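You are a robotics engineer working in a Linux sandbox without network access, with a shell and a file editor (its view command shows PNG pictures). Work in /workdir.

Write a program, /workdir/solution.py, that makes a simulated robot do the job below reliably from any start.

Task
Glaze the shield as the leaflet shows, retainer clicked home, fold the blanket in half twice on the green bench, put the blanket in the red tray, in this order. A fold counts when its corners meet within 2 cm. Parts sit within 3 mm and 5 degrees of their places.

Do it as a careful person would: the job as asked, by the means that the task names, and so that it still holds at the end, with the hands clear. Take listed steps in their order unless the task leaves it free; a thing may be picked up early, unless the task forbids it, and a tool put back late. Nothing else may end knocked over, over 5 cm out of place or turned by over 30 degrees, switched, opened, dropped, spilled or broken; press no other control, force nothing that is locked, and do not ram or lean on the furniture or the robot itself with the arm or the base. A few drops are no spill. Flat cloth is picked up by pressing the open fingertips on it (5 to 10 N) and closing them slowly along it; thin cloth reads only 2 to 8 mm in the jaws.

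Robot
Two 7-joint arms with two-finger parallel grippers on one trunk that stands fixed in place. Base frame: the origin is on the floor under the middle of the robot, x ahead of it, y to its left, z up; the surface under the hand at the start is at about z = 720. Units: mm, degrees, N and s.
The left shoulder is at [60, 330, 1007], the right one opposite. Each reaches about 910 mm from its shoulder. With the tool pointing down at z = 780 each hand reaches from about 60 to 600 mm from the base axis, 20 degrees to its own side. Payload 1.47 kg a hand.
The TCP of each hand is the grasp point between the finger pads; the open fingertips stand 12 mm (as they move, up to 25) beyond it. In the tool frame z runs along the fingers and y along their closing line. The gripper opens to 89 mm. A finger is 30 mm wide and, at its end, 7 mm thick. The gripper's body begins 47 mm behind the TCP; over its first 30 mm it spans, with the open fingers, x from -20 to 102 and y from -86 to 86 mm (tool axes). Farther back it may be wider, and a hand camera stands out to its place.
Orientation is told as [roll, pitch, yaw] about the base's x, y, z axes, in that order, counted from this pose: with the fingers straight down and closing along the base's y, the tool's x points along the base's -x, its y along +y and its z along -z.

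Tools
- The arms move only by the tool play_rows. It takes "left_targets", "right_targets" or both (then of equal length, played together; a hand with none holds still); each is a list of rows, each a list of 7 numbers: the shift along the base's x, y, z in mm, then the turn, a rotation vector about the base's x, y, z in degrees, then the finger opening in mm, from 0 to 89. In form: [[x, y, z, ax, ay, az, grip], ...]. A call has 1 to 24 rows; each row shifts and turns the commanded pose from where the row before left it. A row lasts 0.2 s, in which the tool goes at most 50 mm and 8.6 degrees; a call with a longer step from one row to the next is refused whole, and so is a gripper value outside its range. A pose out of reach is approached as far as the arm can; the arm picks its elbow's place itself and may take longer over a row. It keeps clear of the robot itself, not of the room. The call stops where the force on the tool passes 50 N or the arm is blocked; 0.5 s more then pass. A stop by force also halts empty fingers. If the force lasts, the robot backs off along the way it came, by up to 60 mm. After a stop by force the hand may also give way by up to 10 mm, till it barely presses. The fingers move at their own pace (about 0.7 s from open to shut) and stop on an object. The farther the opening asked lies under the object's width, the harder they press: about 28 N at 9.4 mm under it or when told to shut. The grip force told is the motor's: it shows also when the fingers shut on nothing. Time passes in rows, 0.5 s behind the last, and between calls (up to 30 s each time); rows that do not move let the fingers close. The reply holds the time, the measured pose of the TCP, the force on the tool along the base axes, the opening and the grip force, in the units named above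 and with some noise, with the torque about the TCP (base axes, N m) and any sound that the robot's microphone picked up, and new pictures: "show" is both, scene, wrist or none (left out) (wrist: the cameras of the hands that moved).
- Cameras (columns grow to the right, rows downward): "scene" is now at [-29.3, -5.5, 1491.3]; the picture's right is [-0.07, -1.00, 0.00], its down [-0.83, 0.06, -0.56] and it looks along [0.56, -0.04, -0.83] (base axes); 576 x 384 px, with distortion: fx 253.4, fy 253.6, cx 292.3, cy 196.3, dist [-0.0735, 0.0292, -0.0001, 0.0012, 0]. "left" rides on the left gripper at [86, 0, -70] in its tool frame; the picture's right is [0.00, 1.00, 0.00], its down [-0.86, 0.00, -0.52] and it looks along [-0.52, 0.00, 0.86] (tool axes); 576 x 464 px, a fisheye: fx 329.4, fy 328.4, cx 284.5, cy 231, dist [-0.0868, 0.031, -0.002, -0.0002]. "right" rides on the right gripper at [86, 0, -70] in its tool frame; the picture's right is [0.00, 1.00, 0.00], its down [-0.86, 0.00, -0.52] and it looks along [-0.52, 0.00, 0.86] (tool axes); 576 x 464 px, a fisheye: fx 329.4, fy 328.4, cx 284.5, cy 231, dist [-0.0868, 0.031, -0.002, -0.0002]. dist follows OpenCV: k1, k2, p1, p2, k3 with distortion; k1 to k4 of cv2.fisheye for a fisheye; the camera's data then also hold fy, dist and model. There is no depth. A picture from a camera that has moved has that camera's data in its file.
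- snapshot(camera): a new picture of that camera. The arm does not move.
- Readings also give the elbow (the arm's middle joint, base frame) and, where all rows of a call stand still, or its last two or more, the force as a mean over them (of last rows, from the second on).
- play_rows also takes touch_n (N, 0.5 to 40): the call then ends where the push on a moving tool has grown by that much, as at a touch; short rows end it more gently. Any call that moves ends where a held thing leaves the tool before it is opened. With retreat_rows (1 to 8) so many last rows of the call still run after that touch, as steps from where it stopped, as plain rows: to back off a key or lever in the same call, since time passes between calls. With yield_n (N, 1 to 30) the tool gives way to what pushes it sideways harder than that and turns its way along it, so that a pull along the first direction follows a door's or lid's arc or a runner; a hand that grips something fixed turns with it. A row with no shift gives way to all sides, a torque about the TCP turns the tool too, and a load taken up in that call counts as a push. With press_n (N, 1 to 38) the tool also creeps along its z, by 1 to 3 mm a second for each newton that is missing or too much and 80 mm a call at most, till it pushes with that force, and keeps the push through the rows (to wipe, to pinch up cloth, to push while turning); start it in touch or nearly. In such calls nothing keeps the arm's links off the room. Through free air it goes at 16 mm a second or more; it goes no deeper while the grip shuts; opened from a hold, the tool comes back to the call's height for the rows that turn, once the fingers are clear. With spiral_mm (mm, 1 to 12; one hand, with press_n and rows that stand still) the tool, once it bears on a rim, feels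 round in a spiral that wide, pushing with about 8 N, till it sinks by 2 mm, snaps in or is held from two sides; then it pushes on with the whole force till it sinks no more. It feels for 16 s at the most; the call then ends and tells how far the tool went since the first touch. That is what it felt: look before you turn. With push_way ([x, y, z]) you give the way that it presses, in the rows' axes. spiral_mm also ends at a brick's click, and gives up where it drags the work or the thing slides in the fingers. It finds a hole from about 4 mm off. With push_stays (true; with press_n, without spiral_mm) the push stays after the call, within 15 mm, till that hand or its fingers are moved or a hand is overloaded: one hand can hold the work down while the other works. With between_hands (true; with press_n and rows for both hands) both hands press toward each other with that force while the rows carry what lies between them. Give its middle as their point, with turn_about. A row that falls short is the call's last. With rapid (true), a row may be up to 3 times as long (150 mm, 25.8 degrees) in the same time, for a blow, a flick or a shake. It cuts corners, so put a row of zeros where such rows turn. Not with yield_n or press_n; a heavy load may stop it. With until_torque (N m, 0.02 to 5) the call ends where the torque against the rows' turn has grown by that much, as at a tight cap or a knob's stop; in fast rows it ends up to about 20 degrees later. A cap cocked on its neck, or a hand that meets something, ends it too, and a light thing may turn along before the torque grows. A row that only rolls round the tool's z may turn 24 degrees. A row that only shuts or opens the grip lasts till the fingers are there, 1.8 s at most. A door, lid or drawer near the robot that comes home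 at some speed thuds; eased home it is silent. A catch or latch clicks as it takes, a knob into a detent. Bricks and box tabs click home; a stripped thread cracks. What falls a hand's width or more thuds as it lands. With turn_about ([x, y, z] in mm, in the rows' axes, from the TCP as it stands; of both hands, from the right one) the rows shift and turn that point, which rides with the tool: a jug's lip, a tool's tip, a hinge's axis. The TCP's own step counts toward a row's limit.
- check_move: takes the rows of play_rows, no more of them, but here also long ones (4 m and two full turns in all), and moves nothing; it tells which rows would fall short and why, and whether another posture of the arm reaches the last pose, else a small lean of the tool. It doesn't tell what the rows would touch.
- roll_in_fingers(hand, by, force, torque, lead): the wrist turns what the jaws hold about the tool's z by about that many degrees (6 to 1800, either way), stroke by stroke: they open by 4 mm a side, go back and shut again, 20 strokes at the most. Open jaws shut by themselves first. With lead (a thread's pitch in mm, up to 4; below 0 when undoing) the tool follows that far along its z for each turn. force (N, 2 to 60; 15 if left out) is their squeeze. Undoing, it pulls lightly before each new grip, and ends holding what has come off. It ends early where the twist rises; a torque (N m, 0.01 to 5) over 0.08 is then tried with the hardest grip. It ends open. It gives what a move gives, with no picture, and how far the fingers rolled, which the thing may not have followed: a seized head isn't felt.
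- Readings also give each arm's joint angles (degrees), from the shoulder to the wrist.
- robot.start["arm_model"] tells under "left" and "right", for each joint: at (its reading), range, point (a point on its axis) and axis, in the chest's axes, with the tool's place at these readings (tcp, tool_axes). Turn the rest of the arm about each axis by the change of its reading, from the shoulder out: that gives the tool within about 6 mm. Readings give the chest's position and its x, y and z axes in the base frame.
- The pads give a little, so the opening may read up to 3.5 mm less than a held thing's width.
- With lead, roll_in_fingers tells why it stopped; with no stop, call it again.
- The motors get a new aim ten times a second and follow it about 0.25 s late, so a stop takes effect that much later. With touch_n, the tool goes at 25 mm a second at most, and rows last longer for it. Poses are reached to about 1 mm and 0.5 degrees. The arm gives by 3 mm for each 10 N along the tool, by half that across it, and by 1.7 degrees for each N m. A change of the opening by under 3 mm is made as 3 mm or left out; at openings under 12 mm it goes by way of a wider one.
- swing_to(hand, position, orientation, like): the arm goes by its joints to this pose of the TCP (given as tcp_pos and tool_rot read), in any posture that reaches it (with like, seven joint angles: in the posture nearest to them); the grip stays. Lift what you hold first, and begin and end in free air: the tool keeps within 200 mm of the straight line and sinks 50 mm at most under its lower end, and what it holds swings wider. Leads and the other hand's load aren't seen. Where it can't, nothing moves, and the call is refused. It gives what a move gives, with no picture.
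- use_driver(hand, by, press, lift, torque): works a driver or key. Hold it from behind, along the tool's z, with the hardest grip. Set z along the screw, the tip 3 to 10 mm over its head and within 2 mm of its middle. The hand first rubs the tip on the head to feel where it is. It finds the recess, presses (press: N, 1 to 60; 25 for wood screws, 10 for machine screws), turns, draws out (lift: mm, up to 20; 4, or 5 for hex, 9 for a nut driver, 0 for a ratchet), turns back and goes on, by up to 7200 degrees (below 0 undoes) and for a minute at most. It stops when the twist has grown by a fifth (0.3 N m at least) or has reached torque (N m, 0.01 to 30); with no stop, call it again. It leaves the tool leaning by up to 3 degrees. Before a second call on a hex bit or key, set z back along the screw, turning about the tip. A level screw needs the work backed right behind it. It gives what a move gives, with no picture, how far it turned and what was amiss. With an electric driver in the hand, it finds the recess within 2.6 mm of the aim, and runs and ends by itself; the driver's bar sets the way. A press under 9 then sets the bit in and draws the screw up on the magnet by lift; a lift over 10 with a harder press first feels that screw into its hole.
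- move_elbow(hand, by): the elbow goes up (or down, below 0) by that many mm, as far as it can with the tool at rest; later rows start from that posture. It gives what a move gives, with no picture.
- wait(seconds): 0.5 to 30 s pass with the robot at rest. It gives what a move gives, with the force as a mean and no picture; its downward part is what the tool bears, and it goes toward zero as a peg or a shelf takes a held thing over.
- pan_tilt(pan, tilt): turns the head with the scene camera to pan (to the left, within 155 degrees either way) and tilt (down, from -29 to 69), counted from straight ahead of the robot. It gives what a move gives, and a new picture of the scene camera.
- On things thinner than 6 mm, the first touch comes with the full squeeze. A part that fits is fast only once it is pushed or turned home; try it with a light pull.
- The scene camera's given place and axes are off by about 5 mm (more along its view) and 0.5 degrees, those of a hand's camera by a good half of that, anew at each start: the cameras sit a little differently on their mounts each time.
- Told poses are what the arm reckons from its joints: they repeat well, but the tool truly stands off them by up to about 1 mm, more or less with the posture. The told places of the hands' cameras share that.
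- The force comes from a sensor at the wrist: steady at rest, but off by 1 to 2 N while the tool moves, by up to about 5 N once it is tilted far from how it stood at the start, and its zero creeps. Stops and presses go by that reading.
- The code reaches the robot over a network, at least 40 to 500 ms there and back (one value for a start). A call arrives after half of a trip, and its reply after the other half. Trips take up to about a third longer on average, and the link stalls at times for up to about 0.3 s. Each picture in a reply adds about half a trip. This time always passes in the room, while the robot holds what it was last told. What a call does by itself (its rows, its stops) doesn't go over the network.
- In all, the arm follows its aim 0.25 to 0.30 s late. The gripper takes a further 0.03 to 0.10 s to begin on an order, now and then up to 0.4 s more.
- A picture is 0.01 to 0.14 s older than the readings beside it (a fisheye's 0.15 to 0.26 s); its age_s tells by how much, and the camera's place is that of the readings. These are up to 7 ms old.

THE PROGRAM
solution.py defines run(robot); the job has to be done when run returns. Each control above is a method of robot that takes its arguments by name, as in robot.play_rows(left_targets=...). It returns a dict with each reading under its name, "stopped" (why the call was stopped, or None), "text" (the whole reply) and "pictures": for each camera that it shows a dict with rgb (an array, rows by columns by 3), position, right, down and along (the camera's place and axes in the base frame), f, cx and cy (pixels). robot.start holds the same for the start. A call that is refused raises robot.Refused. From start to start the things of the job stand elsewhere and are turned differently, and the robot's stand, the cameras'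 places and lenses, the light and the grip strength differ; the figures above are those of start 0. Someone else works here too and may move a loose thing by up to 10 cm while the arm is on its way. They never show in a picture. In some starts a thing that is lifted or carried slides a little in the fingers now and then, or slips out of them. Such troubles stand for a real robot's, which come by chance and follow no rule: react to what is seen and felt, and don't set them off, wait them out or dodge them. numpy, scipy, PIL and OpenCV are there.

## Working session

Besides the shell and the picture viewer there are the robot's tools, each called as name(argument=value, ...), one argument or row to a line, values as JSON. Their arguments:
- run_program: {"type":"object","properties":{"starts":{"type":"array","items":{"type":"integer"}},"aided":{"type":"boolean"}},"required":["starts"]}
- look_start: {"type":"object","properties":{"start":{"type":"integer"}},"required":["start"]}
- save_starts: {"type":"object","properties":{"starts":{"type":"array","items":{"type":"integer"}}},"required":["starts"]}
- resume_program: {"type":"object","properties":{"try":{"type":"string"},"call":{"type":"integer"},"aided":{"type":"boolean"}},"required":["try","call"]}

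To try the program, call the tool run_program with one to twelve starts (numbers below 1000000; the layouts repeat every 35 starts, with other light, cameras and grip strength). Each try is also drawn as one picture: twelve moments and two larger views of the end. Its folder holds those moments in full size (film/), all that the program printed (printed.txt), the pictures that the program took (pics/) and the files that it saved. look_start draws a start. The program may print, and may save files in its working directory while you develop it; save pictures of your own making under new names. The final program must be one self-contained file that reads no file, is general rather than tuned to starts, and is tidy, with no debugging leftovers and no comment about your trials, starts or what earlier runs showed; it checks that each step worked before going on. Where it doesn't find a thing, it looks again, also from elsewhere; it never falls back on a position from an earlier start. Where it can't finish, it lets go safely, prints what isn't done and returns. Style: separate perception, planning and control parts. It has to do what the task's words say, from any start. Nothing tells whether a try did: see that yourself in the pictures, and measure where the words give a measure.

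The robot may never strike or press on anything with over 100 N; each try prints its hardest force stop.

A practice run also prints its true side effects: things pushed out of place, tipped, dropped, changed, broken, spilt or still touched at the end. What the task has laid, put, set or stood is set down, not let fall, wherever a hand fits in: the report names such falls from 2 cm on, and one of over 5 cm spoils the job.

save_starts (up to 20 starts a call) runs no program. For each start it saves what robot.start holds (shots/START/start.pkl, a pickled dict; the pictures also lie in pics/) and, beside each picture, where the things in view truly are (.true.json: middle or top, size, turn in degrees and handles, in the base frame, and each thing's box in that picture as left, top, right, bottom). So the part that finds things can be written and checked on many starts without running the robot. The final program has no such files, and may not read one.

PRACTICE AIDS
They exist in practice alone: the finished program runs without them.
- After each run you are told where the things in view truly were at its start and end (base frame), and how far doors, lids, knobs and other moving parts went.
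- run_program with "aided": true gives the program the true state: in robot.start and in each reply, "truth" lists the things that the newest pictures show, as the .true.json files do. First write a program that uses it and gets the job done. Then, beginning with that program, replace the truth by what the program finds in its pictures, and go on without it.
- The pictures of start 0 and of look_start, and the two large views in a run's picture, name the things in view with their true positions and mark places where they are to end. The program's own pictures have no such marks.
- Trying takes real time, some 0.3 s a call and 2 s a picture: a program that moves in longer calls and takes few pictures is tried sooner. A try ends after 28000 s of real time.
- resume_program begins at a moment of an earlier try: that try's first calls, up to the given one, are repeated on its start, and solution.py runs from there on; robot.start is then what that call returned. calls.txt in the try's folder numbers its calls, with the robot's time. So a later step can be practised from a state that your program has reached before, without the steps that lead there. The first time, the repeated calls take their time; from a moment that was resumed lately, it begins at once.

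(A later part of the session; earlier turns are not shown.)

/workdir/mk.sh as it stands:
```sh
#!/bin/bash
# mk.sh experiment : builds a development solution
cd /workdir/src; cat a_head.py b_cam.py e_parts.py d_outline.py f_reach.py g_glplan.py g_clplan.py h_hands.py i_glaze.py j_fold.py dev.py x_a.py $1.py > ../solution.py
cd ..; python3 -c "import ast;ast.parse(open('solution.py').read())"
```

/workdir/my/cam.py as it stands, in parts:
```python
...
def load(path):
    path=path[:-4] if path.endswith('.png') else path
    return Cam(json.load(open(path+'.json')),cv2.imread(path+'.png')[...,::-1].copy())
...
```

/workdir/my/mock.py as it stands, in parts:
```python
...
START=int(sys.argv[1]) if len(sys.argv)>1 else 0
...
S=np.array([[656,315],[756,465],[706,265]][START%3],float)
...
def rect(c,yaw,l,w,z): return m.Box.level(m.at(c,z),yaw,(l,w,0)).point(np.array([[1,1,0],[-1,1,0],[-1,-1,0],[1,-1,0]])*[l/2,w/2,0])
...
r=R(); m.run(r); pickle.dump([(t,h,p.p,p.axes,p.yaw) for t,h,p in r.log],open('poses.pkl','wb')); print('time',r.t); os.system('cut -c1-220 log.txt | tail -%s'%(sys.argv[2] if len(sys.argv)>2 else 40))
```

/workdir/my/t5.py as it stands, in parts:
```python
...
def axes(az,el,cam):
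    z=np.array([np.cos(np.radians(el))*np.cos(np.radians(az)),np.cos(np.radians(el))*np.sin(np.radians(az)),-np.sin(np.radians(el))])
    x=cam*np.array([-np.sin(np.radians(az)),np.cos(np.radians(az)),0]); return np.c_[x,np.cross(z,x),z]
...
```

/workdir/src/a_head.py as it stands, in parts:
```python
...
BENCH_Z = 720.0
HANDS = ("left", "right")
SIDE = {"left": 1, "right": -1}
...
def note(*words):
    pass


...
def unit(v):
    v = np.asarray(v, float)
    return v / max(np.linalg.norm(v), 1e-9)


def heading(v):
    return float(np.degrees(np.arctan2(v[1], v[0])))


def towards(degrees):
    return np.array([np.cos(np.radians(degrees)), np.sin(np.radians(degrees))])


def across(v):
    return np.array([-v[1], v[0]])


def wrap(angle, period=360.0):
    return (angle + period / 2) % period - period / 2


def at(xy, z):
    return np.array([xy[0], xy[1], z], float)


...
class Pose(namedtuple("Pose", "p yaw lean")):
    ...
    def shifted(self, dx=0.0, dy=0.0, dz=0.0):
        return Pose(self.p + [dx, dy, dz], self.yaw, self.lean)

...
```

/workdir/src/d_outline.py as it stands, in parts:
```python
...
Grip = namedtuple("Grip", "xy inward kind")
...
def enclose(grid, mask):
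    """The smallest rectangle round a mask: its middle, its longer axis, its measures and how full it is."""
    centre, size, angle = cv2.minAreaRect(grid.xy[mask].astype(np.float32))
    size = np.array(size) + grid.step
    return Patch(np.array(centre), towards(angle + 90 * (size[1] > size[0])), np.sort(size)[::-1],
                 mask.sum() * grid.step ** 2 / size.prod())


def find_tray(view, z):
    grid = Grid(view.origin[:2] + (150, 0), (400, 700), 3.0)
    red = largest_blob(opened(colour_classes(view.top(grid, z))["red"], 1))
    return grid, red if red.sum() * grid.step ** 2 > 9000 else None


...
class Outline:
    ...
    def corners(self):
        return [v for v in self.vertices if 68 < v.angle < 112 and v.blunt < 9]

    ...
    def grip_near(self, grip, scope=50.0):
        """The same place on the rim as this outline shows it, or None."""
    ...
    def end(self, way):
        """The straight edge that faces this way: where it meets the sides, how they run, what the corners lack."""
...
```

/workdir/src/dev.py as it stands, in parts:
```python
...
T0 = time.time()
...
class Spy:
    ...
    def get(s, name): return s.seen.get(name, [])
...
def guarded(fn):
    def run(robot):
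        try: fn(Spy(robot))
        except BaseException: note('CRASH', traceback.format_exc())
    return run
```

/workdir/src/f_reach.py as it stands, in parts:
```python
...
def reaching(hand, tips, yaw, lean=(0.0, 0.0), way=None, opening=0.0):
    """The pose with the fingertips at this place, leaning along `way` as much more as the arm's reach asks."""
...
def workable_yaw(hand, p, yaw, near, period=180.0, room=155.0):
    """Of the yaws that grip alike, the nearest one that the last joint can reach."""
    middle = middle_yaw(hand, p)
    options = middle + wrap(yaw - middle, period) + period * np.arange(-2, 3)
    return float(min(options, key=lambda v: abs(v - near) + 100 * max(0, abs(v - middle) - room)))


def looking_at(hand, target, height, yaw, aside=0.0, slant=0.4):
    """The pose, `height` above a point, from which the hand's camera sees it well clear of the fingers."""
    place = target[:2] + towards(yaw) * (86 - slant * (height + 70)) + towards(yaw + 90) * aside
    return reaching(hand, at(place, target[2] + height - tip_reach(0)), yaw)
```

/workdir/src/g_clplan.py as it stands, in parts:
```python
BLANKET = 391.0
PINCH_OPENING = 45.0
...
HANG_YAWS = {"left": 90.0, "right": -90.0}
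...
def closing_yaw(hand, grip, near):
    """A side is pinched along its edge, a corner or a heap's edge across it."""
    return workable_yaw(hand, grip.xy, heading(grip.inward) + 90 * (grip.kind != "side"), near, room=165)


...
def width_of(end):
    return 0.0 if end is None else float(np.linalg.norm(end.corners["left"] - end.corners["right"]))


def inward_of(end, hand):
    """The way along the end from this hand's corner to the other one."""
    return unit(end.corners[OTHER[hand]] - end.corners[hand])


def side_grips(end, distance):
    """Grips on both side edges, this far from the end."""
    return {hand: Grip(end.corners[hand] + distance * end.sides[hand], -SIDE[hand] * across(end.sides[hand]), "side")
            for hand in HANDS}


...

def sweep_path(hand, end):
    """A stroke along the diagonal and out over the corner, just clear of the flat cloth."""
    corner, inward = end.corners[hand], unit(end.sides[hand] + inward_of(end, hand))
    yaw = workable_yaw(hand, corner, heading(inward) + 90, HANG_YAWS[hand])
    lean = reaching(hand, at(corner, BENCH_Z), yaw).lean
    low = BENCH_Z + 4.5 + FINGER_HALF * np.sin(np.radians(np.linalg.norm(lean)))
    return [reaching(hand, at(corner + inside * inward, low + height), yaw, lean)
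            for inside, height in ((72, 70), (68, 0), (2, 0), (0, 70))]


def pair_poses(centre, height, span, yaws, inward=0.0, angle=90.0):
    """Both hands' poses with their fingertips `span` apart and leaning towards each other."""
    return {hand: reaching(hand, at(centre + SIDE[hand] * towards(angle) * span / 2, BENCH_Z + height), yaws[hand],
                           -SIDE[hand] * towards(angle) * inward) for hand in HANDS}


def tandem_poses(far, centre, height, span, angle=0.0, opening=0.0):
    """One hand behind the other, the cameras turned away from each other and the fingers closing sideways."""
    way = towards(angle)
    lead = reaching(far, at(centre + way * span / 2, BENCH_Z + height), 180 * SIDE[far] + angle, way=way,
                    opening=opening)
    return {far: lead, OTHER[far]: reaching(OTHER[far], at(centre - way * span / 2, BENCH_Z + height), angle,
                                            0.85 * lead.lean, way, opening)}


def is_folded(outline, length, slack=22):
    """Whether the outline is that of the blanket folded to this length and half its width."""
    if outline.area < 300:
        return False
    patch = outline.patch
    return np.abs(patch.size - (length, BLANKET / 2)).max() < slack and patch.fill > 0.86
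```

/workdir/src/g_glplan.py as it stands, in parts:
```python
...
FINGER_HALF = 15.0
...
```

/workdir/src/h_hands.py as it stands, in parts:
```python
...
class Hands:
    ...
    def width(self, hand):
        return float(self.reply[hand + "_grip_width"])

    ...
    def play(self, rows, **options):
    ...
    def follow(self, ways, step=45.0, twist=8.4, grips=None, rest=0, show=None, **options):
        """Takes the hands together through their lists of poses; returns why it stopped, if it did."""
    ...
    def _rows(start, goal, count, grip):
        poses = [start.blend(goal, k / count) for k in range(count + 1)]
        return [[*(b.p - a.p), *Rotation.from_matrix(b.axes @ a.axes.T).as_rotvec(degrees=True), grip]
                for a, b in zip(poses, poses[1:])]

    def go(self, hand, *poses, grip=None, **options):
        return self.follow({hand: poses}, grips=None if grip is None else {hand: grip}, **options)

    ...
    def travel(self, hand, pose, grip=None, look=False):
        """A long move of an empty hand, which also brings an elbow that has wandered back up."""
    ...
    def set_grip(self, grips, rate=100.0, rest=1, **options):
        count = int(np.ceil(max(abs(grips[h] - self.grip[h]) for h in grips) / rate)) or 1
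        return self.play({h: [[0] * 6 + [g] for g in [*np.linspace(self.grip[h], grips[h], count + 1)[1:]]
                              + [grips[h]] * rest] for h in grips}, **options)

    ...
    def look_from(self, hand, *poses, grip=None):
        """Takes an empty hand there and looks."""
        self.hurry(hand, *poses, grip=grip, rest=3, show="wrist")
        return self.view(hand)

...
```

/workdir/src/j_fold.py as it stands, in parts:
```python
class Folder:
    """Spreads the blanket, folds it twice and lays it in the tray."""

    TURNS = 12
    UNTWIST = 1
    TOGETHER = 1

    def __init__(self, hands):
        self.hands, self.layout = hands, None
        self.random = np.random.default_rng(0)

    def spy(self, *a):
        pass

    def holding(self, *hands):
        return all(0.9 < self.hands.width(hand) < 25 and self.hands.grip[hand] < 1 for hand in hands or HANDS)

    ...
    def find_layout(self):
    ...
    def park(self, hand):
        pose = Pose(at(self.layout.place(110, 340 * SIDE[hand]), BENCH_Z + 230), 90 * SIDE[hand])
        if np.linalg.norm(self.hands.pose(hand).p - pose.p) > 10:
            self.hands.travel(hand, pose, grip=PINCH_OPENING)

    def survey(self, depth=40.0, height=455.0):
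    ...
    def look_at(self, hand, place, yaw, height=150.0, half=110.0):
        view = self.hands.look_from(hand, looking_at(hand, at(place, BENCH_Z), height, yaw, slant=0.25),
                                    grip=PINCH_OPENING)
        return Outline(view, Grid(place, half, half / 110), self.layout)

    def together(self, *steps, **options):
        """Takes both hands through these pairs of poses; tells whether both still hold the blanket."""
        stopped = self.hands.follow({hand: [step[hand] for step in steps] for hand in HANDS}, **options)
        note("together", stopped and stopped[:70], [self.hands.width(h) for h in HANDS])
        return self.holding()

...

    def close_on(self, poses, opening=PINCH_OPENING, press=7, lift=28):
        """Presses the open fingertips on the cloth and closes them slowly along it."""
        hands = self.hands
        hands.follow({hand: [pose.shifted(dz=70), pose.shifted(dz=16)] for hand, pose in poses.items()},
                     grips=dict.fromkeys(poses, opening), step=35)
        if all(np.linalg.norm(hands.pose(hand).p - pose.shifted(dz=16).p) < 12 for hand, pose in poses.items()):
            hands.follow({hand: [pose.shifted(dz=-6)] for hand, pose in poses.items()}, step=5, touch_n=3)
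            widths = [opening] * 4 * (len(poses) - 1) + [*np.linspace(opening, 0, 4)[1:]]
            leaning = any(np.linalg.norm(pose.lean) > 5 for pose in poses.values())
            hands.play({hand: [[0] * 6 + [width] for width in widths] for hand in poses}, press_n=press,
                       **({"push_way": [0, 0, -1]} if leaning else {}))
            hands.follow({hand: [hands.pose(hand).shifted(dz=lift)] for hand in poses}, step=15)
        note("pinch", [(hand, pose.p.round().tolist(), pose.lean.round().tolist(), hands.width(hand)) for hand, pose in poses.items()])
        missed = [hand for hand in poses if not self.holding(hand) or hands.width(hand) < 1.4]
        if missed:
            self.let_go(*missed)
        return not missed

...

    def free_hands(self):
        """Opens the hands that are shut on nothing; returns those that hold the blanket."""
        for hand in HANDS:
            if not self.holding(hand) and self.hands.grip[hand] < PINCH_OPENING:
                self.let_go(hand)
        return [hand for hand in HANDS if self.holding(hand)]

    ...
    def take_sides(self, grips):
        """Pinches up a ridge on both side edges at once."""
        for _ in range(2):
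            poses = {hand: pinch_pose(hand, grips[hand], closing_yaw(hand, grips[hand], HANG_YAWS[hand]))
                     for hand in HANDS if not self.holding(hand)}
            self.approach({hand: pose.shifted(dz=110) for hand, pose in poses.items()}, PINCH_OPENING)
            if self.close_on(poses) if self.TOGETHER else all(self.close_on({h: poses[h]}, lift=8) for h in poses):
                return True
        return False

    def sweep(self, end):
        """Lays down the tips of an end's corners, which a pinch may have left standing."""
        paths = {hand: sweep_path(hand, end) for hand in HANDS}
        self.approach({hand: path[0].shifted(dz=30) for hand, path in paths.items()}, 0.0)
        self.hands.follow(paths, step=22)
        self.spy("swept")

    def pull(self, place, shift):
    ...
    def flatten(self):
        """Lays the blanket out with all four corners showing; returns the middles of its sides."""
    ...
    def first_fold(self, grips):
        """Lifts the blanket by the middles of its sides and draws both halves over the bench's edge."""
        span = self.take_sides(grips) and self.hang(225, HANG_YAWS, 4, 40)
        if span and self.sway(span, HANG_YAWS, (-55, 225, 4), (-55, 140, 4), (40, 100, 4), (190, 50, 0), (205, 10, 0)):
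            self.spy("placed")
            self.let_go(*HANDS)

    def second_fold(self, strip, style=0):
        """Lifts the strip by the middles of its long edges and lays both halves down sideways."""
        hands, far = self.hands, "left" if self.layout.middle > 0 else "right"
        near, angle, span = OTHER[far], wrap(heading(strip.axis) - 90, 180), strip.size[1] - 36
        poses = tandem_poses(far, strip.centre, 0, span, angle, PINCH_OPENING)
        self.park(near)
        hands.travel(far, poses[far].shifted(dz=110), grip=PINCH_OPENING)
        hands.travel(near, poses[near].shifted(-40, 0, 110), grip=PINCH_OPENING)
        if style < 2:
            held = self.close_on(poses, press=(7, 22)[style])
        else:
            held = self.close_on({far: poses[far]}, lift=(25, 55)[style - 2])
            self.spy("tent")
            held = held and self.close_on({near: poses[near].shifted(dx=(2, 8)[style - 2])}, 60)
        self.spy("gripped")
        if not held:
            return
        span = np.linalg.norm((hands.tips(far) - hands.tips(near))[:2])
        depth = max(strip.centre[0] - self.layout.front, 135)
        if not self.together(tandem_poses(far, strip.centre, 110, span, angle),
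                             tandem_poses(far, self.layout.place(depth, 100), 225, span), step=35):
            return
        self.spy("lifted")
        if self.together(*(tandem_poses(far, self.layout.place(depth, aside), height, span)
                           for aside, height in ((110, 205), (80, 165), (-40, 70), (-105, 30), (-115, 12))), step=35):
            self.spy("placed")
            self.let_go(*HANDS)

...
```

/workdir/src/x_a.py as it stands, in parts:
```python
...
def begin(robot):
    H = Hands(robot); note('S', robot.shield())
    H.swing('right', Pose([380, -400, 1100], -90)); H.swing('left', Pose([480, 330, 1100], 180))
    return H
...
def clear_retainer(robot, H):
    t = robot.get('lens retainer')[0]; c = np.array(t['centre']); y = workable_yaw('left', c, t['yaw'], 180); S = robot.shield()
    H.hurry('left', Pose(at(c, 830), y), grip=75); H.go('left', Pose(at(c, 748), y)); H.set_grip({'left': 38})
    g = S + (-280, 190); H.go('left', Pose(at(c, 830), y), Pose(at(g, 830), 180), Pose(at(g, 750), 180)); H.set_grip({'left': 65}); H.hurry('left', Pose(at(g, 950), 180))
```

View /workdir/my/a.png

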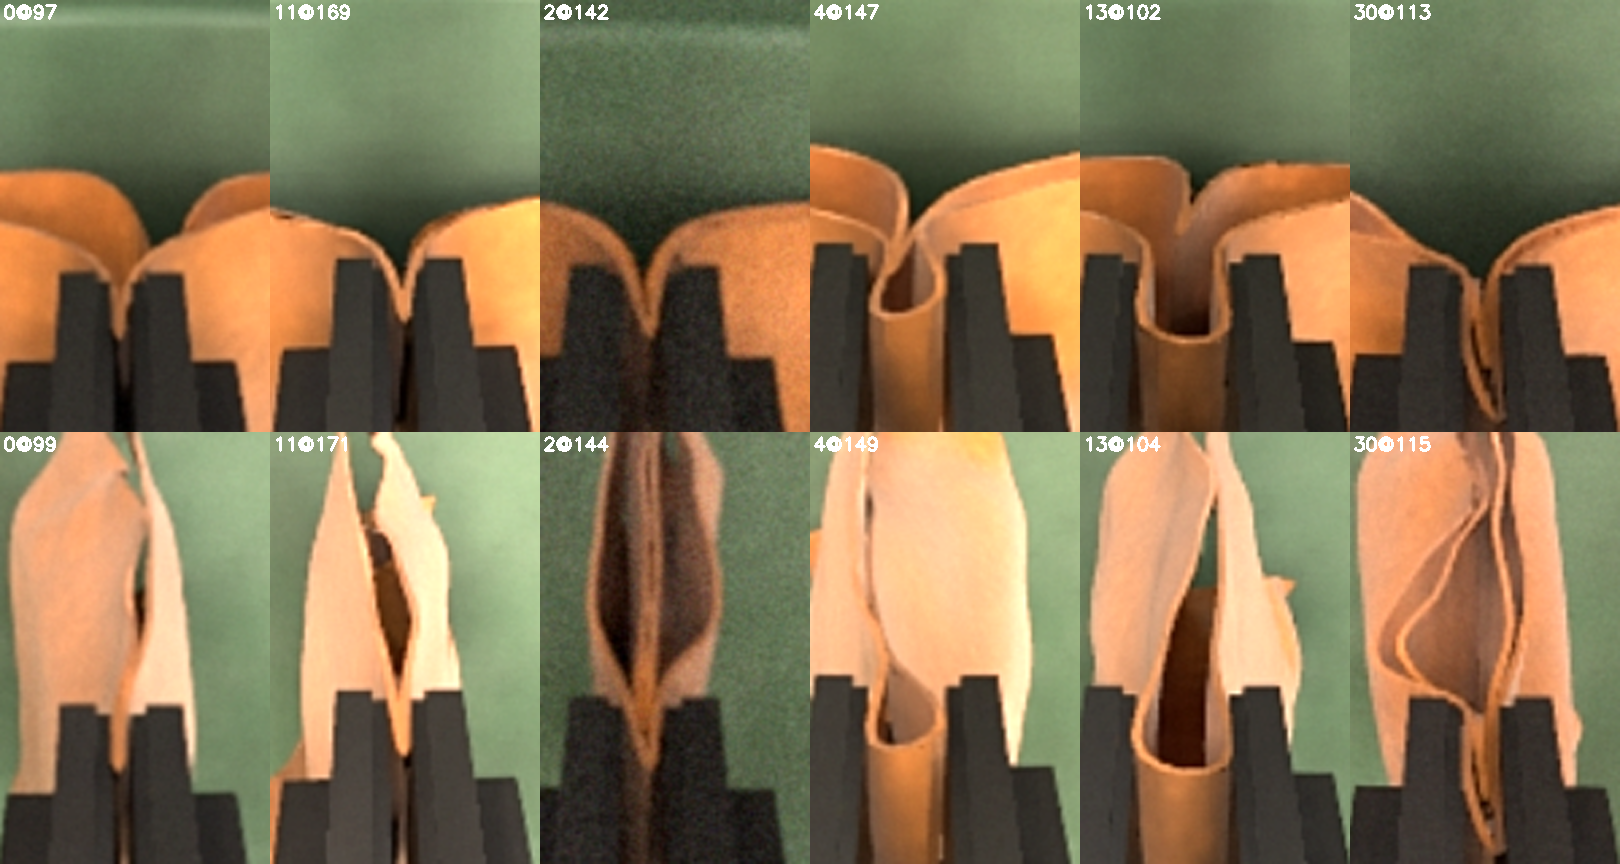

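```bash
cd /workdir
python3 - <<'E'
import re
p='src/g_clplan.py'; s=open(p).read()
a=s.index('def sweep_path'); b=s.index('def pair_poses')
s=s[:a]+'''def sweep_path(hand, end):
    """A stroke along the diagonal, just clear of the flat cloth, that ends by pressing the corner down."""
    corner, inward = end.corners[hand], unit(end.sides[hand] + inward_of(end, hand))
    yaw = workable_yaw(hand, corner, heading(inward) + 90, HANG_YAWS[hand])
    lean = reaching(hand, at(corner, BENCH_Z), yaw).lean
    low = BENCH_Z + FINGER_HALF * np.sin(np.radians(np.linalg.norm(lean)))
    return [reaching(hand, at(corner + inside * inward, low + height), yaw, lean)
            for inside, height in ((72, 75), (68, 8), (14, 8), (14, 1))]


'''+s[b:]
a=s.index('def tandem_poses'); b=s.index('def is_folded')
s=s[:a]+'''def tandem_poses(centre, height, span, angle=0.0, opening=0.0, back=0.0):
    """The left hand beyond the right one, the cameras turned away from each other, the fingers closing sideways."""
    return {hand: reaching(hand, at(centre + SIDE[hand] * towards(angle) * span / 2, BENCH_Z + height),
                           90 + 90 * SIDE[hand] + angle, (0, -back), np.array([0, -SIDE[hand]]), opening)
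            for hand in HANDS}


def scoop_pose(hinge, yaw, height, opening, tilt):
    """The right hand with its inner fingertip behind the packet's raised spine and the outer one lower down."""
    rise = np.radians(tilt)
    tips = at(hinge.xy, height) - opening / 2 * at(hinge.inward * np.cos(rise), np.sin(rise))
    return reaching("right", tips, yaw, tilt * hinge.inward, opening=opening)


def towing_path(hinge, yaw, tray):
    """Poses that draw the packet by its spine over the tray's rim, turning as the trailing part does."""
    way = towards(90 + wrap(heading(tray.axis), 90))
    aside = -across(way) * ((tray.centre - hinge.xy) @ -across(way))
    before = (hinge.xy - tray.centre) @ way
    trailer, poses = hinge.xy + 130 * hinge.inward, []
    for ahead, swerve, height in ((before - 8, -0.85, 50), (min(before - 30, 185), -0.3, 90), (130, 0.2, 100),
                                  (50, 0.2, 85), (-45, 0.05, 48), (-72, 0, 24), (-76, 0, 15)):
        place = tray.centre + ahead * way + swerve * aside
        back = unit(trailer - place)
        trailer = place + 130 * back
        poses.append(reaching("right", at(place, BENCH_Z + height), yaw + wrap(heading(back) - heading(hinge.inward)),
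                              min(18, height / 2) * back))
    return poses


'''+s[b:]
open(p,'w').write(s)

p='src/j_fold.py'; s=open(p).read()
a=s.index('    def close_on'); b=s.index('    def free_hands')
s=s[:a]+'''    def close_on(self, poses, lift=28):
        """Lowers the open hands on the cloth and pinches it up; tells whether all of them hold it."""
        hands = self.hands
        hands.follow({hand: [pose.shifted(dz=70), pose.shifted(dz=16)] for hand, pose in poses.items()},
                     grips=dict.fromkeys(poses, PINCH_OPENING), step=35)
        if all(np.linalg.norm(hands.pose(hand).p - pose.shifted(dz=16).p) < 12 for hand, pose in poses.items()):
            self.gather(poses, PINCH_OPENING, lift)
        missed = [hand for hand in poses if not self.holding(hand) or hands.width(hand) < 1.4]
        if missed:
            self.let_go(*missed)
        return not missed

    def gather(self, poses, opening, lift, press=7):
        """Presses the open fingertips on the cloth and closes them slowly along it."""
        hands = self.hands
        hands.follow({hand: [pose.shifted(dz=-8)] for hand, pose in poses.items()}, step=5, touch_n=3)
        widths = [opening] * 4 * (len(poses) - 1) + [*np.linspace(opening, 0, 4)[1:]]
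        leaning = any(np.linalg.norm(pose.lean) > 5 for pose in poses.values())
        hands.play({hand: [[0] * 6 + [width] for width in widths] for hand in poses}, press_n=press,
                   **({"push_way": [0, 0, -1]} if leaning else {}))
        hands.follow({hand: [hands.pose(hand).shifted(dz=lift)] for hand in poses}, step=15)
        note("pinch", [(hand, pose.p.round().tolist(), pose.lean.round().tolist(), hands.width(hand)) for hand, pose in poses.items()])

    def let_go(self, *hands, opening=PINCH_OPENING):
        self.hands.set_grip(dict.fromkeys(hands, opening), rate=opening / 2 + 1, rest=0)
        ways = {}
        for hand in hands:
            pose = self.hands.pose(hand)
            back = pose.shifted(*(-45 * pose.axes[:, 2]))
            tips = self.hands.tips(hand) + back.p - pose.p
            ways[hand] = [back, reaching(hand, at(tips, max(tips[2], BENCH_Z + 130)), pose.yaw,
                                         pose.lean * (len(hands) > 1))]
        self.hands.follow(ways)

'''+s[b:]
s=s.replace("self.hands.grip[hand] < PINCH_OPENING:\n","self.hands.grip[hand] < 1:\n")
s=s.replace('''        self.hands.follow(paths, step=22)
        self.spy("swept")
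''','''        self.hands.follow(paths, step=22, rest=hold)
        self.hands.follow({hand: [path[-1].shifted(dz=75)] for hand, path in paths.items()})
        self.spy("swept")
''').replace("def sweep(self, end):","def sweep(self, end, hold=5):")
s=s.replace("            if self.close_on(poses) if self.TOGETHER else all(self.close_on({h: poses[h]}, lift=8) for h in poses):\n","            if self.close_on(poses):\n")
s=s.replace("    TOGETHER = 1\n","    SECOND = 56\n    PRESS = 10\n    BACK = 30\n")
a=s.index('    def second_fold')
s=s[:a]+'''    def second_fold(self, strip):
        """Lifts the strip by the middles of its long edges and lays both halves down sideways."""
        hands, layout = self.hands, self.layout
        angle, span = wrap(heading(strip.axis) - 90, 180), strip.size[1] - 38
        poses = tandem_poses(strip.centre, 0, span, angle, PINCH_OPENING)
        self.park("right")
        hands.travel("left", poses["left"].shifted(dz=110), grip=PINCH_OPENING)
        hands.travel("right", poses["right"].shifted(-40, 0, 110), grip=PINCH_OPENING)
        if not self.close_on(poses, lift=12):
            return None
        self.spy("gripped")
        length = BLANKET / 2 - 12
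        for opening in (self.SECOND, 36, 30):
            hands.set_grip(dict.fromkeys(HANDS, opening), rate=20, rest=0)
            self.gather(poses, opening, 12, self.PRESS)
            length -= 0.44 * (opening - 6)
            self.spy("gripped")
            if 4.2 < hands.width("right") < 8.5:
                break
        depth = min(225, 572 - layout.front)
        start = min(190, 270 - layout.middle)
        if not self.together(tandem_poses(strip.centre, 100, span, angle),
                             tandem_poses(layout.place(depth, start), length + 30, span), step=35):
            return None
        self.spy("lifted")
        way = ((start - 12, length + 3, 0), (start - 80, length - 20, 0), (start - 150, length - 65, 0),
               (-85, 48, 0.3), (-128, 22, 0.7), (-130, 11, 1))
        if not self.together(*(tandem_poses(layout.place(depth, aside), height, span, back=back * self.BACK)
                               for aside, height, back in way), step=30):
            return None
        self.spy("placed")
        crease = (hands.tips("left") + hands.tips("right"))[:2] / 2
        self.let_go(*HANDS, opening=20)
        return crease

    def stow(self, packet, crease):
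        """Takes the folded blanket by its spine and draws it into the tray."""
        hands = self.hands
        self.park("left")
        grid, red = find_tray(hands.look_from("right", looking_at("right", at(self.layout.tray, BENCH_Z), 380, -90, slant=0.2)),
                              BENCH_Z + 35)
        tray = enclose(grid, red)
        note("tray", tray)
        axis = towards(90 + wrap(heading(packet.axis), 90))
        spine = Grip(packet.centre - axis * packet.size[int(abs(packet.axis @ axis) < 0.7)] / 2, axis, "edge")
        yaw = closing_yaw("right", spine, -180)
        spine = self.look_at("right", spine.xy, yaw).grip_near(spine, 30) or spine
        depth = (crease - spine.xy) @ axis
        depth = depth + 5 if -5 < depth < 60 else 30
        hinge, opening = Grip(spine.xy + depth * axis, axis, "edge"), max(depth + 16, 36)
        note("scoop", depth, hinge.xy)
        hands.go("right", *(scoop_pose(hinge, yaw, BENCH_Z + height, opening, 3) for height in (75, 20)), grip=opening, step=35)
        hands.go("right", scoop_pose(hinge, yaw, BENCH_Z - 3, opening, 3), step=5, touch_n=2)
        top = hands.tips("right")[2] + opening / 2 * np.sin(np.radians(3))
        widths = np.r_[np.arange(opening, 6, -5), 5]
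        poses = [scoop_pose(hinge, yaw, top, w, min(18, np.degrees(np.arcsin(np.clip((top - BENCH_Z - 1) / (w + 7), 0.05, 1)))))
                 for w in widths]
        rows = [hands._rows(a, b, 1, w)[0] for a, b, w in zip(poses, poses[1:], widths)]
        hands.play({"right": rows + [[0] * 7] * 3})
        note("scooped", top, hands.width("right"))
        self.spy("gripped")
        if not self.holding("right"):
            self.let_go("right")
            return False
        path = towing_path(hinge, yaw, tray)
        hands.go("right", *path[:3], step=22)
        self.spy("lifted")
        hands.go("right", *path[3:], step=22)
        self.spy("placed")
        self.let_go("right", opening=24)
        return True
'''
open(p,'w').write(s)
E
cat > src/x_16.py <<'E'

_mg = middle_grips
def middle_grips(outline):
    g = _mg(outline)
    near, far = outline.end(180), outline.end(0)
    if g is None and near is not None and far is not None and time.time() - T0 > 1000:
        L = [width_of(near), width_of(far), *(np.linalg.norm(far.corners[h] - near.corners[h]) for h in HANDS)]
        if np.abs(np.array(L) - BLANKET).max() < 15:
            note('LENIENT'); g = {hand: grip._replace(xy=(near.corners[hand] + far.corners[hand]) / 2) for hand, grip in side_grips(near, BLANKET / 2).items()}
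    return g
class Ironer(DevFolder):
    def sweep(s, end, hold=5):
        Folder.sweep(s, end, hold); r = s.hands.robot
        def up(): return any(c[2] > 730 and min(np.linalg.norm(c[:2] - e) for e in end.corners.values()) < 60 for c in r.corners())
        for hold in (0, 0, 22):
            if not up(): break
            note('IRON', hold); Folder.sweep(s, end, hold)
def experiment(robot):
    H = begin(robot)
    clear_retainer(robot, H); F = Ironer(H); F.LIMIT = 1800; F.UNTWIST = START % 2
    F.SECOND = (56, 44)[START // 2 % 2]; F.BACK = (30, 15, 40)[START % 3]; note('VAR', F.SECOND, F.BACK); F.find_layout()
    F.first_fold(F.flatten())
    o = F.survey(30, 380)
    if not is_folded(o, BLANKET, 45) or time.time() - T0 > 2400: return
    crease = F.second_fold(o.patch)
    if F.free_hands() or crease is None: return
    o = F.survey(60, 380); note('TOP', robot.get('blanket')[0]['top_z'], robot.get('blanket')[0]['corners'])
    if time.time() - T0 < 2700:
        F.stow(o.patch, crease); F.look_at('right', F.layout.tray, -90, 250); F.spy('end')
run = guarded(experiment)
E
./mk.sh x_16; cat my/mock.py | head -60
```

```text
"""crude mock robot for catching python errors: python3 mock.py [start]"""
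import sys, os, numpy as np, cv2, json, importlib.util, pickle
from scipy.spatial.transform import Rotation as Ro
START=int(sys.argv[1]) if len(sys.argv)>1 else 0
d='/tmp/mock_start%d'%START; os.system('rm -rf %s; mkdir -p %s'%(d,d)); os.chdir(d)
sp=importlib.util.spec_from_file_location('s','/workdir/solution.py'); m=importlib.util.module_from_spec(sp); sp.loader.exec_module(m)
st=pickle.load(open('/workdir/shots/0/start.pkl','rb'))
S=np.array([[656,315],[756,465],[706,265]][START%3],float)
class Refused(Exception): pass
def rect(c,yaw,l,w,z): return m.Box.level(m.at(c,z),yaw,(l,w,0)).point(np.array([[1,1,0],[-1,1,0],[-1,-1,0],[1,-1,0]])*[l/2,w/2,0])
class R:
    Refused=Refused
    def __init__(s):
        s.log=[]; s.t=0; s.P={h:m.Pose(st[h+'_tcp_pos'],0) for h in m.HANDS}; s.g={h:89. for h in m.HANDS}; s.w=dict(s.g); s.held={}
        B=lambda k,o,z,y:[k,m.Box.level(m.at(S+o,z),y,m.PART_SIZE[k])]
        s.parts=[B('cover',(-271,-95),733,5),B('cover',(-271,75),733,-7),B('filter',(-271,-10),733.5,0),B('retainer',(-230,-200),726.5,40)]
        x0=S[0]-361; yc=S[1]-355; s.o=np.array([x0,yc])
        s.shapes=[np.array(p,float)+s.o for p in ([(170,-90),(260,-130),(400,-60),(330,110),(200,80)],[(380,-200),(130,0),(380,210)],[(15,-195),(405,-195),(405,195),(15,195)])]
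        s.cloth=s.shapes.pop(0); s.two=False; s.stage=0
        s.start=s.reply(['left','right','scene'])
    def pic(s,c):
        d={k:v for k,v in st['pictures'][c].items()}
        if c!='scene':
            A=s.P[c].axes; d['position']=s.P[c].p+A@[86,0,-70]; d['right']=A@[0,1,0]; d['down']=A@[-.856,0,-.517]; d['along']=A@[-.517,0,.856]
        v=m.View(d); im=np.zeros(v.rgb.shape,np.uint8); im[:]=(120,105,88)
        def poly(P,col,a=1):
            Q=np.concatenate([np.linspace(p,q,30) for p,q in zip(P,np.roll(P,-1,0))]); uv=v.project(Q)
            o=im.copy(); cv2.fillPoly(o,[np.round(np.clip(uv,-2000,2000)*16).astype(np.int32)],col,cv2.LINE_AA,4); im[:]=im*(1-a)+o*a
        poly(rect(S+(-11,-335),0,700,1200,720),(85,97,71)); poly(rect(S,0,380,230,722),(100,55,42)); poly(rect(S,0,362,205,745),(45,43,40))
        poly(rect(S+(-99,0),90,115,57,744),(115,108,95)); poly(rect(S+(-99,0),90,109,51,744),(95,50,38))
        poly(rect(S+(-271,-10),0,70,200,726),(150,105,65)); poly(rect(S+(-96,-725),0,270,270,724),(140,45,32)); poly(rect(S+(-96,-725),0,270,270,755),(140,45,32))
        poly(np.array([[S[0]+70,S[1]-781,720],[S[0]+70,S[1]-361,720],[S[0]+150,S[1]-361,985],[S[0]+150,S[1]-781,985]]),(200,195,180))
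        cl=s.cloth
        if s.two and min(s.P[h].p[2] for h in m.HANDS)>1000:
            a,b=s.P['left'].p,s.P['right'].p; poly(np.array([a,b,b-[0,0,340],a-[0,0,340]]),(160,95,47))
        else:
            poly(np.c_[cl,np.full(len(cl),722.)],(160,95,47))
        for k,b in sorted(s.parts,key=lambda p:p[1].centre[2]):
            q=np.array([[1,1,1],[-1,1,1],[-1,-1,1],[1,-1,1]])*b.size/2
            if k=='retainer':
                for z in np.linspace(-1,1,6):
                    for c_,hs in (((0,21.5),(54,3.5)),((0,-21.5),(54,3.5)),((50.5,0),(3.5,25)),((-50.5,0),(3.5,25))): poly(b.point(np.array([[1,1,0],[-1,1,0],[-1,-1,0],[1,-1,0]])*[*hs,0]+[*c_,6.5*z]),(200,160,55))
            else: poly(b.point(q),(28,55,32) if k=='filter' else (115,130,135),1 if k=='filter' else .6)
        d['rgb']=im; return d
    def reply(s,cams=(),stopped=None):
        r=dict(time_s=s.t,stopped=stopped,text='',heard='snap' if s.t>60 else None,pictures={c:s.pic(c) for c in cams},sound='click')
        for h in m.HANDS:
            P=s.P[h]; r[h+'_tcp_pos']=P.p.round(1).tolist(); r[h+'_tool_rot']=Ro.from_matrix(P.axes@m.TOOL_DOWN).as_euler('xyz',degrees=True).round(1).tolist()
            q7=m.SIDE[h]*(P.yaw-m.middle_yaw(h,P.p))
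            if abs(q7)>176 and s.t>0: print('q7',h,round(q7),s.t)
            if not m.within_reach(h,P.shifted(*(-12*m.unit(P.p-m.shoulder(h))))): print('reach',h,P.p,s.t)
            r[h+'_joint angles']=[0]*6+[q7]; r[h+'_force']=[0,0,0]; r[h+'_ft_torque']=[0,0,0]; r[h+'_grip_width']=s.w[h]; r[h+'_gripper_force']=0
        r['truth']=[dict(name=k+' lens',centre=b.centre.tolist(),yaw=0,tilt=0) for k,b in s.parts]+[dict(name='lens retainer',centre=s.parts[3][1].centre.tolist(),yaw=40,tilt=0),dict(name='blanket tray',top=[S[0]-96,S[1]-725,724]),dict(name='blanket',own_corners=[[0,0,0]]*4,lies_open=0,top_z=0,centre=[*s.cloth.mean(0),0])]
        return r
    def play_rows(s,left_targets=None,right_targets=None,show=None,rapid=False,touch_n=None,press_n=None,**k):
        T={h:t for h,t in (('left',left_targets),('right',right_targets)) if t is not None}; stop=None
        assert len({len(t) for t in T.values()})==1
        for h,rows in T.items():
            assert 1<=len(rows)<=24,len(rows)
            for r in rows:
```

```bash
cd /workdir; sed -n 60,120p my/mock.py | cut -c1-260; for k in 0 1 2; do python3 my/mock.py $k 14 2>&1 | cut -c1-200 | tail -18; done
```

```text
            for r in rows:
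                assert np.linalg.norm(r[:3])<=(150 if rapid else 50) and np.linalg.norm(r[3:6])<=(25.8 if rapid else 8.6) and 0<=r[6]<=89,r
                P=s.P[h]; s.P[h]=P=m.Pose.of(P.p+r[:3],m.turn(r[3:6])@P.axes,P.yaw); tip=P.p+P.axes[:,2]*m.tip_reach(s.w[h])
                if h in s.held and s.held[h]!='cloth': s.held[h][0][1]=m.in_room(P,s.held[h][1])
                if r[6]<s.g[h] and h not in s.held and tip[2]<760:
                    for p in s.parts:
                        if r[6]<50 and s.g[h]>=50 and np.linalg.norm(p[1].centre-tip)<10: s.held[h]=(p,m.in_tool(P,p[1]))
                    if r[6]<3 and press_n: s.held[h]='cloth'; s.two=len(s.held)==2
                if r[6]>s.g[h] and h in s.held and r[6]>(50 if s.held[h]!='cloth' else 5):
                    if s.held.pop(h)=='cloth' and (s.two or s.stage>=5):
                        s.stage+=1; s.two=False
                        if s.shapes: s.cloth=s.shapes.pop(0)
                        elif s.stage==3: pass
                        elif s.stage==4: s.cloth=np.array([(35,-195),(230,-195),(230,195),(35,195)])+s.o
                        elif s.stage==5: s.cloth=np.array([(35,-140),(230,-140),(230,55),(35,55)])+s.o
                        else: s.cloth=rect(S+(-96,-725),0,195,195,0)[:,:2]
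                s.g[h]=r[6]; s.w[h]=r[6] if h not in s.held else 3.2 if s.held[h]=='cloth' else 50
                if tip[2]<722 and (touch_n or press_n): s.P[h]=P.shifted(dz=722-tip[2]); stop='touch' if touch_n else None
                elif tip[2]<718: print('ram',h,tip,s.t)
                if touch_n and h in s.held and s.held[h]!='cloth':
                    b=s.held[h][0][1]; fl=max([733]+[p[1].centre[2]+p[1].size[2]/2 for p in s.parts if p is not s.held[h][0] and np.linalg.norm((p[1].centre-b.centre)[:2])<9]); gap=b.centre[2]-b.size[2]/2-fl
                    if gap<0: s.P[h]=P.shifted(dz=-gap); s.held[h][0][1]=m.in_room(s.P[h],s.held[h][1]); stop='touch'
                if touch_n and h not in s.held and np.linalg.norm(tip[:2]-S-(-99,0))<9:
                    fl=max([733]+[p[1].centre[2]+p[1].size[2]/2 for p in s.parts if np.linalg.norm((p[1].centre-tip)[:2])<9])
                    if tip[2]<fl and s.w[h]<45: s.P[h]=P.shifted(dz=fl-tip[2]); stop='touch'
                if stop: break
            s.log.append((s.t,h,s.P[h]))
        s.t+=.2*len(rows)+.7
        return s.reply(list(T) if show=='wrist' else ['scene'] if show=='scene' else list(T)+['scene'] if show=='both' else [],stop)
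    def swing_to(s,hand,position,orientation,like=None):
        s.P[hand]=m.Pose.of(position,Ro.from_euler('xyz',orientation,degrees=True).as_matrix()@m.TOOL_DOWN,m.middle_yaw(hand,position)+m.SIDE[hand]*like[6]); s.t+=3; return s.reply()
    def snapshot(s,camera): return dict(pictures={camera:s.pic(camera)},text='taken')
    def pan_tilt(s,pan,tilt): return s.reply(['scene'])
r=R(); m.run(r); pickle.dump([(t,h,p.p,p.axes,p.yaw) for t,h,p in r.log],open('poses.pkl','wb')); print('time',r.t); os.system('cut -c1-220 log.txt | tail -%s'%(sys.argv[2] if len(sys.argv)>2 else 40))
together None [3.2, 3.2]
## lifted call 117 t 215.70 w 1 [[0, 0, 0], [0, 0, 0], [0, 0, 0], [0, 0, 0]] [0, 0, 0, 0, 0, 0] [600. 151. 888.] [438. 151. 888.]
together None [3.2, 3.2]
## placed call 119 t 220.50 w 1 [[0, 0, 0], [0, 0, 0], [0, 0, 0], [0, 0, 0]] [0, 0, 0, 0, 0, 0] [ 600. -169.  731.] [ 438. -169.  731.]
## survey call 123 t 227.30 w 2 [[0, 0, 0], [0, 0, 0], [0, 0, 0], [0, 0, 0]] [0, 0, 0, 0, 0, 0] [199.5 109.5] 0.99
CRASH Traceback (most recent call last):
  File "/workdir/solution.py", line 1695, in run
    try: fn(Spy(robot))
         ~~^^^^^^^^^^^^
  File "/workdir/solution.py", line 1768, in experiment
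    o = F.survey(60, 380); note('TOP', robot.get('blanket')[0]['top_z'], robot.get('blanket')[0]['corners'])
                                                                         ~~~~~~~~~~~~~~~~~~~~~~~^^^^^^^^^^^
KeyError: 'corners'

time 227.29999999999995
together None [3.2, 3.2]
## lifted call 115 t 218.10 w 1 [[0, 0, 0], [0, 0, 0], [0, 0, 0], [0, 0, 0]] [0, 0, 0, 0, 0, 0] [653. 270. 888.] [491. 270. 888.]
together None [3.2, 3.2]
## placed call 117 t 222.50 w 1 [[0, 0, 0], [0, 0, 0], [0, 0, 0], [0, 0, 0]] [0, 0, 0, 0, 0, 0] [653. -19. 731.] [491. -19. 731.]
## survey call 121 t 230.10 w 2 [[0, 0, 0], [0, 0, 0], [0, 0, 0], [0, 0, 0]] [0, 0, 0, 0, 0, 0] [199.5 109.5] 0.99
CRASH Traceback (most recent call last):
  File "/workdir/solution.py", line 1695, in run
    try: fn(Spy(robot))
         ~~^^^^^^^^^^^^
  File "/workdir/solution.py", line 1768, in experiment
    o = F.survey(60, 380); note('TOP', robot.get('blanket')[0]['top_z'], robot.get('blanket')[0]['corners'])
                                                                         ~~~~~~~~~~~~~~~~~~~~~~~^^^^^^^^^^^
KeyError: 'corners'

time 230.09999999999994
together None [3.2, 3.2]
## lifted call 117 t 216.50 w 1 [[0, 0, 0], [0, 0, 0], [0, 0, 0], [0, 0, 0]] [0, 0, 0, 0, 0, 0] [651. 102. 893.] [489. 102. 893.]
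together None [3.2, 3.2]
## placed call 119 t 221.30 w 1 [[0, 0, 0], [0, 0, 0], [0, 0, 0], [0, 0, 0]] [0, 0, 0, 0, 0, 0] [ 651. -219.  731.] [ 489. -219.  731.]
## survey call 123 t 228.10 w 2 [[0, 0, 0], [0, 0, 0], [0, 0, 0], [0, 0, 0]] [0, 0, 0, 0, 0, 0] [201. 108.] 0.99
CRASH Traceback (most recent call last):
  File "/workdir/solution.py", line 1695, in run
    try: fn(Spy(robot))
         ~~^^^^^^^^^^^^
  File "/workdir/solution.py", line 1768, in experiment
    o = F.survey(60, 380); note('TOP', robot.get('blanket')[0]['top_z'], robot.get('blanket')[0]['corners'])
                                                                         ~~~~~~~~~~~~~~~~~~~~~~~^^^^^^^^^^^
KeyError: 'corners'

time 228.0999999999999
```

```bash
cd /workdir; python3 - <<'E'
p='my/mock.py'; s=open(p).read()
s=s.replace("else: s.cloth=rect(S+(-96,-725),0,195,195,0)[:,:2]","elif tip[1]<S[1]-700: s.cloth=rect(S+(-96,-725),0,195,195,0)[:,:2]")
s=s.replace("np.array([(35,-140),(230,-140),(230,55),(35,55)])","np.array([(115,-165),(310,-165),(310,30),(115,30)])")
s=s.replace("lies_open=0,","lies_open=0,corners=[],")
s=s.replace("if r[6]<3 and press_n:","if r[6]<3 and (press_n or s.stage>=5 and tip[2]<728):")
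open(p,'w').write(s)
E
for k in 0 1 2; do python3 my/mock.py $k 9 2>&1 | cut -c1-200 | tail -14; done; python3 - <<'E'
import pickle,numpy as np
np.set_printoptions(precision=1,suppress=True,linewidth=200)
L=pickle.load(open('/tmp/mock_start2/poses.pkl','rb'))
T=sorted({l[0] for l in L})
for t,h,p,A,y in L:
    if t in T[-8:-3]: print(round(t,1),h,(p+24*A[:,2]),round(y),A[:,2]*57)
E
```

```text
## survey call 123 t 227.30 w 2 [[0, 0, 0], [0, 0, 0], [0, 0, 0], [0, 0, 0]] [0, 0, 0, 0, 0, 0] [199.5 198. ] 0.99
TOP 0 []
tray Patch(centre=array([ 559.5, -409.5]), axis=array([0., 1.]), size=array([270., 270.]), fill=np.float64(0.9979012345679013))
scoop 41.20 [ 506.8 -164.1]
scooped 723.47 3.20
## gripped call 129 t 239.70 w 2 [[0, 0, 0], [0, 0, 0], [0, 0, 0], [0, 0, 0]] [0, 0, 0, 0, 0, 0]
## lifted call 131 t 243.30 w 2 [[0, 0, 0], [0, 0, 0], [0, 0, 0], [0, 0, 0]] [0, 0, 0, 0, 0, 0] [404. 301. 927.] [ 570. -279.  820.]
## placed call 133 t 247.30 w 2 [[0, 0, 0], [0, 0, 0], [0, 0, 0], [0, 0, 0]] [0, 0, 0, 0, 0, 0] [404. 301. 927.] [ 559. -486.  735.]
## end call 136 t 252.20 w 2 [[0, 0, 0], [0, 0, 0], [0, 0, 0], [0, 0, 0]] [0, 0, 0, 0, 0, 0]
time 252.19999999999996
## survey call 121 t 230.10 w 2 [[0, 0, 0], [0, 0, 0], [0, 0, 0], [0, 0, 0]] [0, 0, 0, 0, 0, 0] [199.5 198. ] 0.99
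TOP 0 []
tray Patch(centre=array([ 659.7, -259.8]), axis=array([0., 1.]), size=array([270., 267.]), fill=np.float64(0.9995006242197253))
scoop 41.23 [608.3 -14. ]
scooped 723.47 3.20
## gripped call 128 t 244.00 w 2 [[0, 0, 0], [0, 0, 0], [0, 0, 0], [0, 0, 0]] [0, 0, 0, 0, 0, 0]
## lifted call 130 t 247.60 w 2 [[0, 0, 0], [0, 0, 0], [0, 0, 0], [0, 0, 0]] [0, 0, 0, 0, 0, 0] [506. 451. 927.] [ 670. -130.  820.]
## placed call 132 t 251.60 w 2 [[0, 0, 0], [0, 0, 0], [0, 0, 0], [0, 0, 0]] [0, 0, 0, 0, 0, 0] [506. 451. 927.] [ 660. -336.  735.]
## end call 135 t 256.50 w 2 [[0, 0, 0], [0, 0, 0], [0, 0, 0], [0, 0, 0]] [0, 0, 0, 0, 0, 0]
time 256.49999999999994
## survey call 123 t 228.10 w 2 [[0, 0, 0], [0, 0, 0], [0, 0, 0], [0, 0, 0]] [0, 0, 0, 0, 0, 0] [198. 198.] 0.99
TOP 0 []
tray Patch(centre=array([ 610.5, -459. ]), axis=array([1., 0.]), size=array([270., 270.]), fill=np.float64(0.9923461276641539))
scoop 41.66 [ 557.1 -213.6]
scooped 723.47 3.20
## gripped call 129 t 240.50 w 3 [[0, 0, 0], [0, 0, 0], [0, 0, 0], [0, 0, 0]] [0, 0, 0, 0, 0, 0]
## lifted call 131 t 244.10 w 3 [[0, 0, 0], [0, 0, 0], [0, 0, 0], [0, 0, 0]] [0, 0, 0, 0, 0, 0] [455. 252. 927.] [ 621. -329.  820.]
## placed call 133 t 248.10 w 3 [[0, 0, 0], [0, 0, 0], [0, 0, 0], [0, 0, 0]] [0, 0, 0, 0, 0, 0] [455. 252. 927.] [ 610. -535.  735.]
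## end call 136 t 253.00 w 3 [[0, 0, 0], [0, 0, 0], [0, 0, 0], [0, 0, 0]] [0, 0, 0, 0, 0, 0]
time 252.99999999999991
239.6 left [455.  251.5 926. ] 90 [  0.   0. -57.]
239.6 right [ 557.  -216.1  723.4] -180 [  0.   11.9 -55.8]
240.5 right [ 621.2 -329.1  820.3] -164 [ -4.9  16.9 -54.2]
243.2 left [455.  251.5 926. ] 90 [  0.   0. -57.]
243.2 right [ 621.2 -329.1  820.3] -164 [ -4.9  16.9 -54.2]
244.1 right [ 610.5 -535.1  735.3] -178 [ -0.3   7.4 -56.5]
247.2 left [455.  251.5 926. ] 90 [  0.   0. -57.]
247.2 right [ 610.5 -535.1  735.3] -178 [ -0.3   7.4 -56.5]
```

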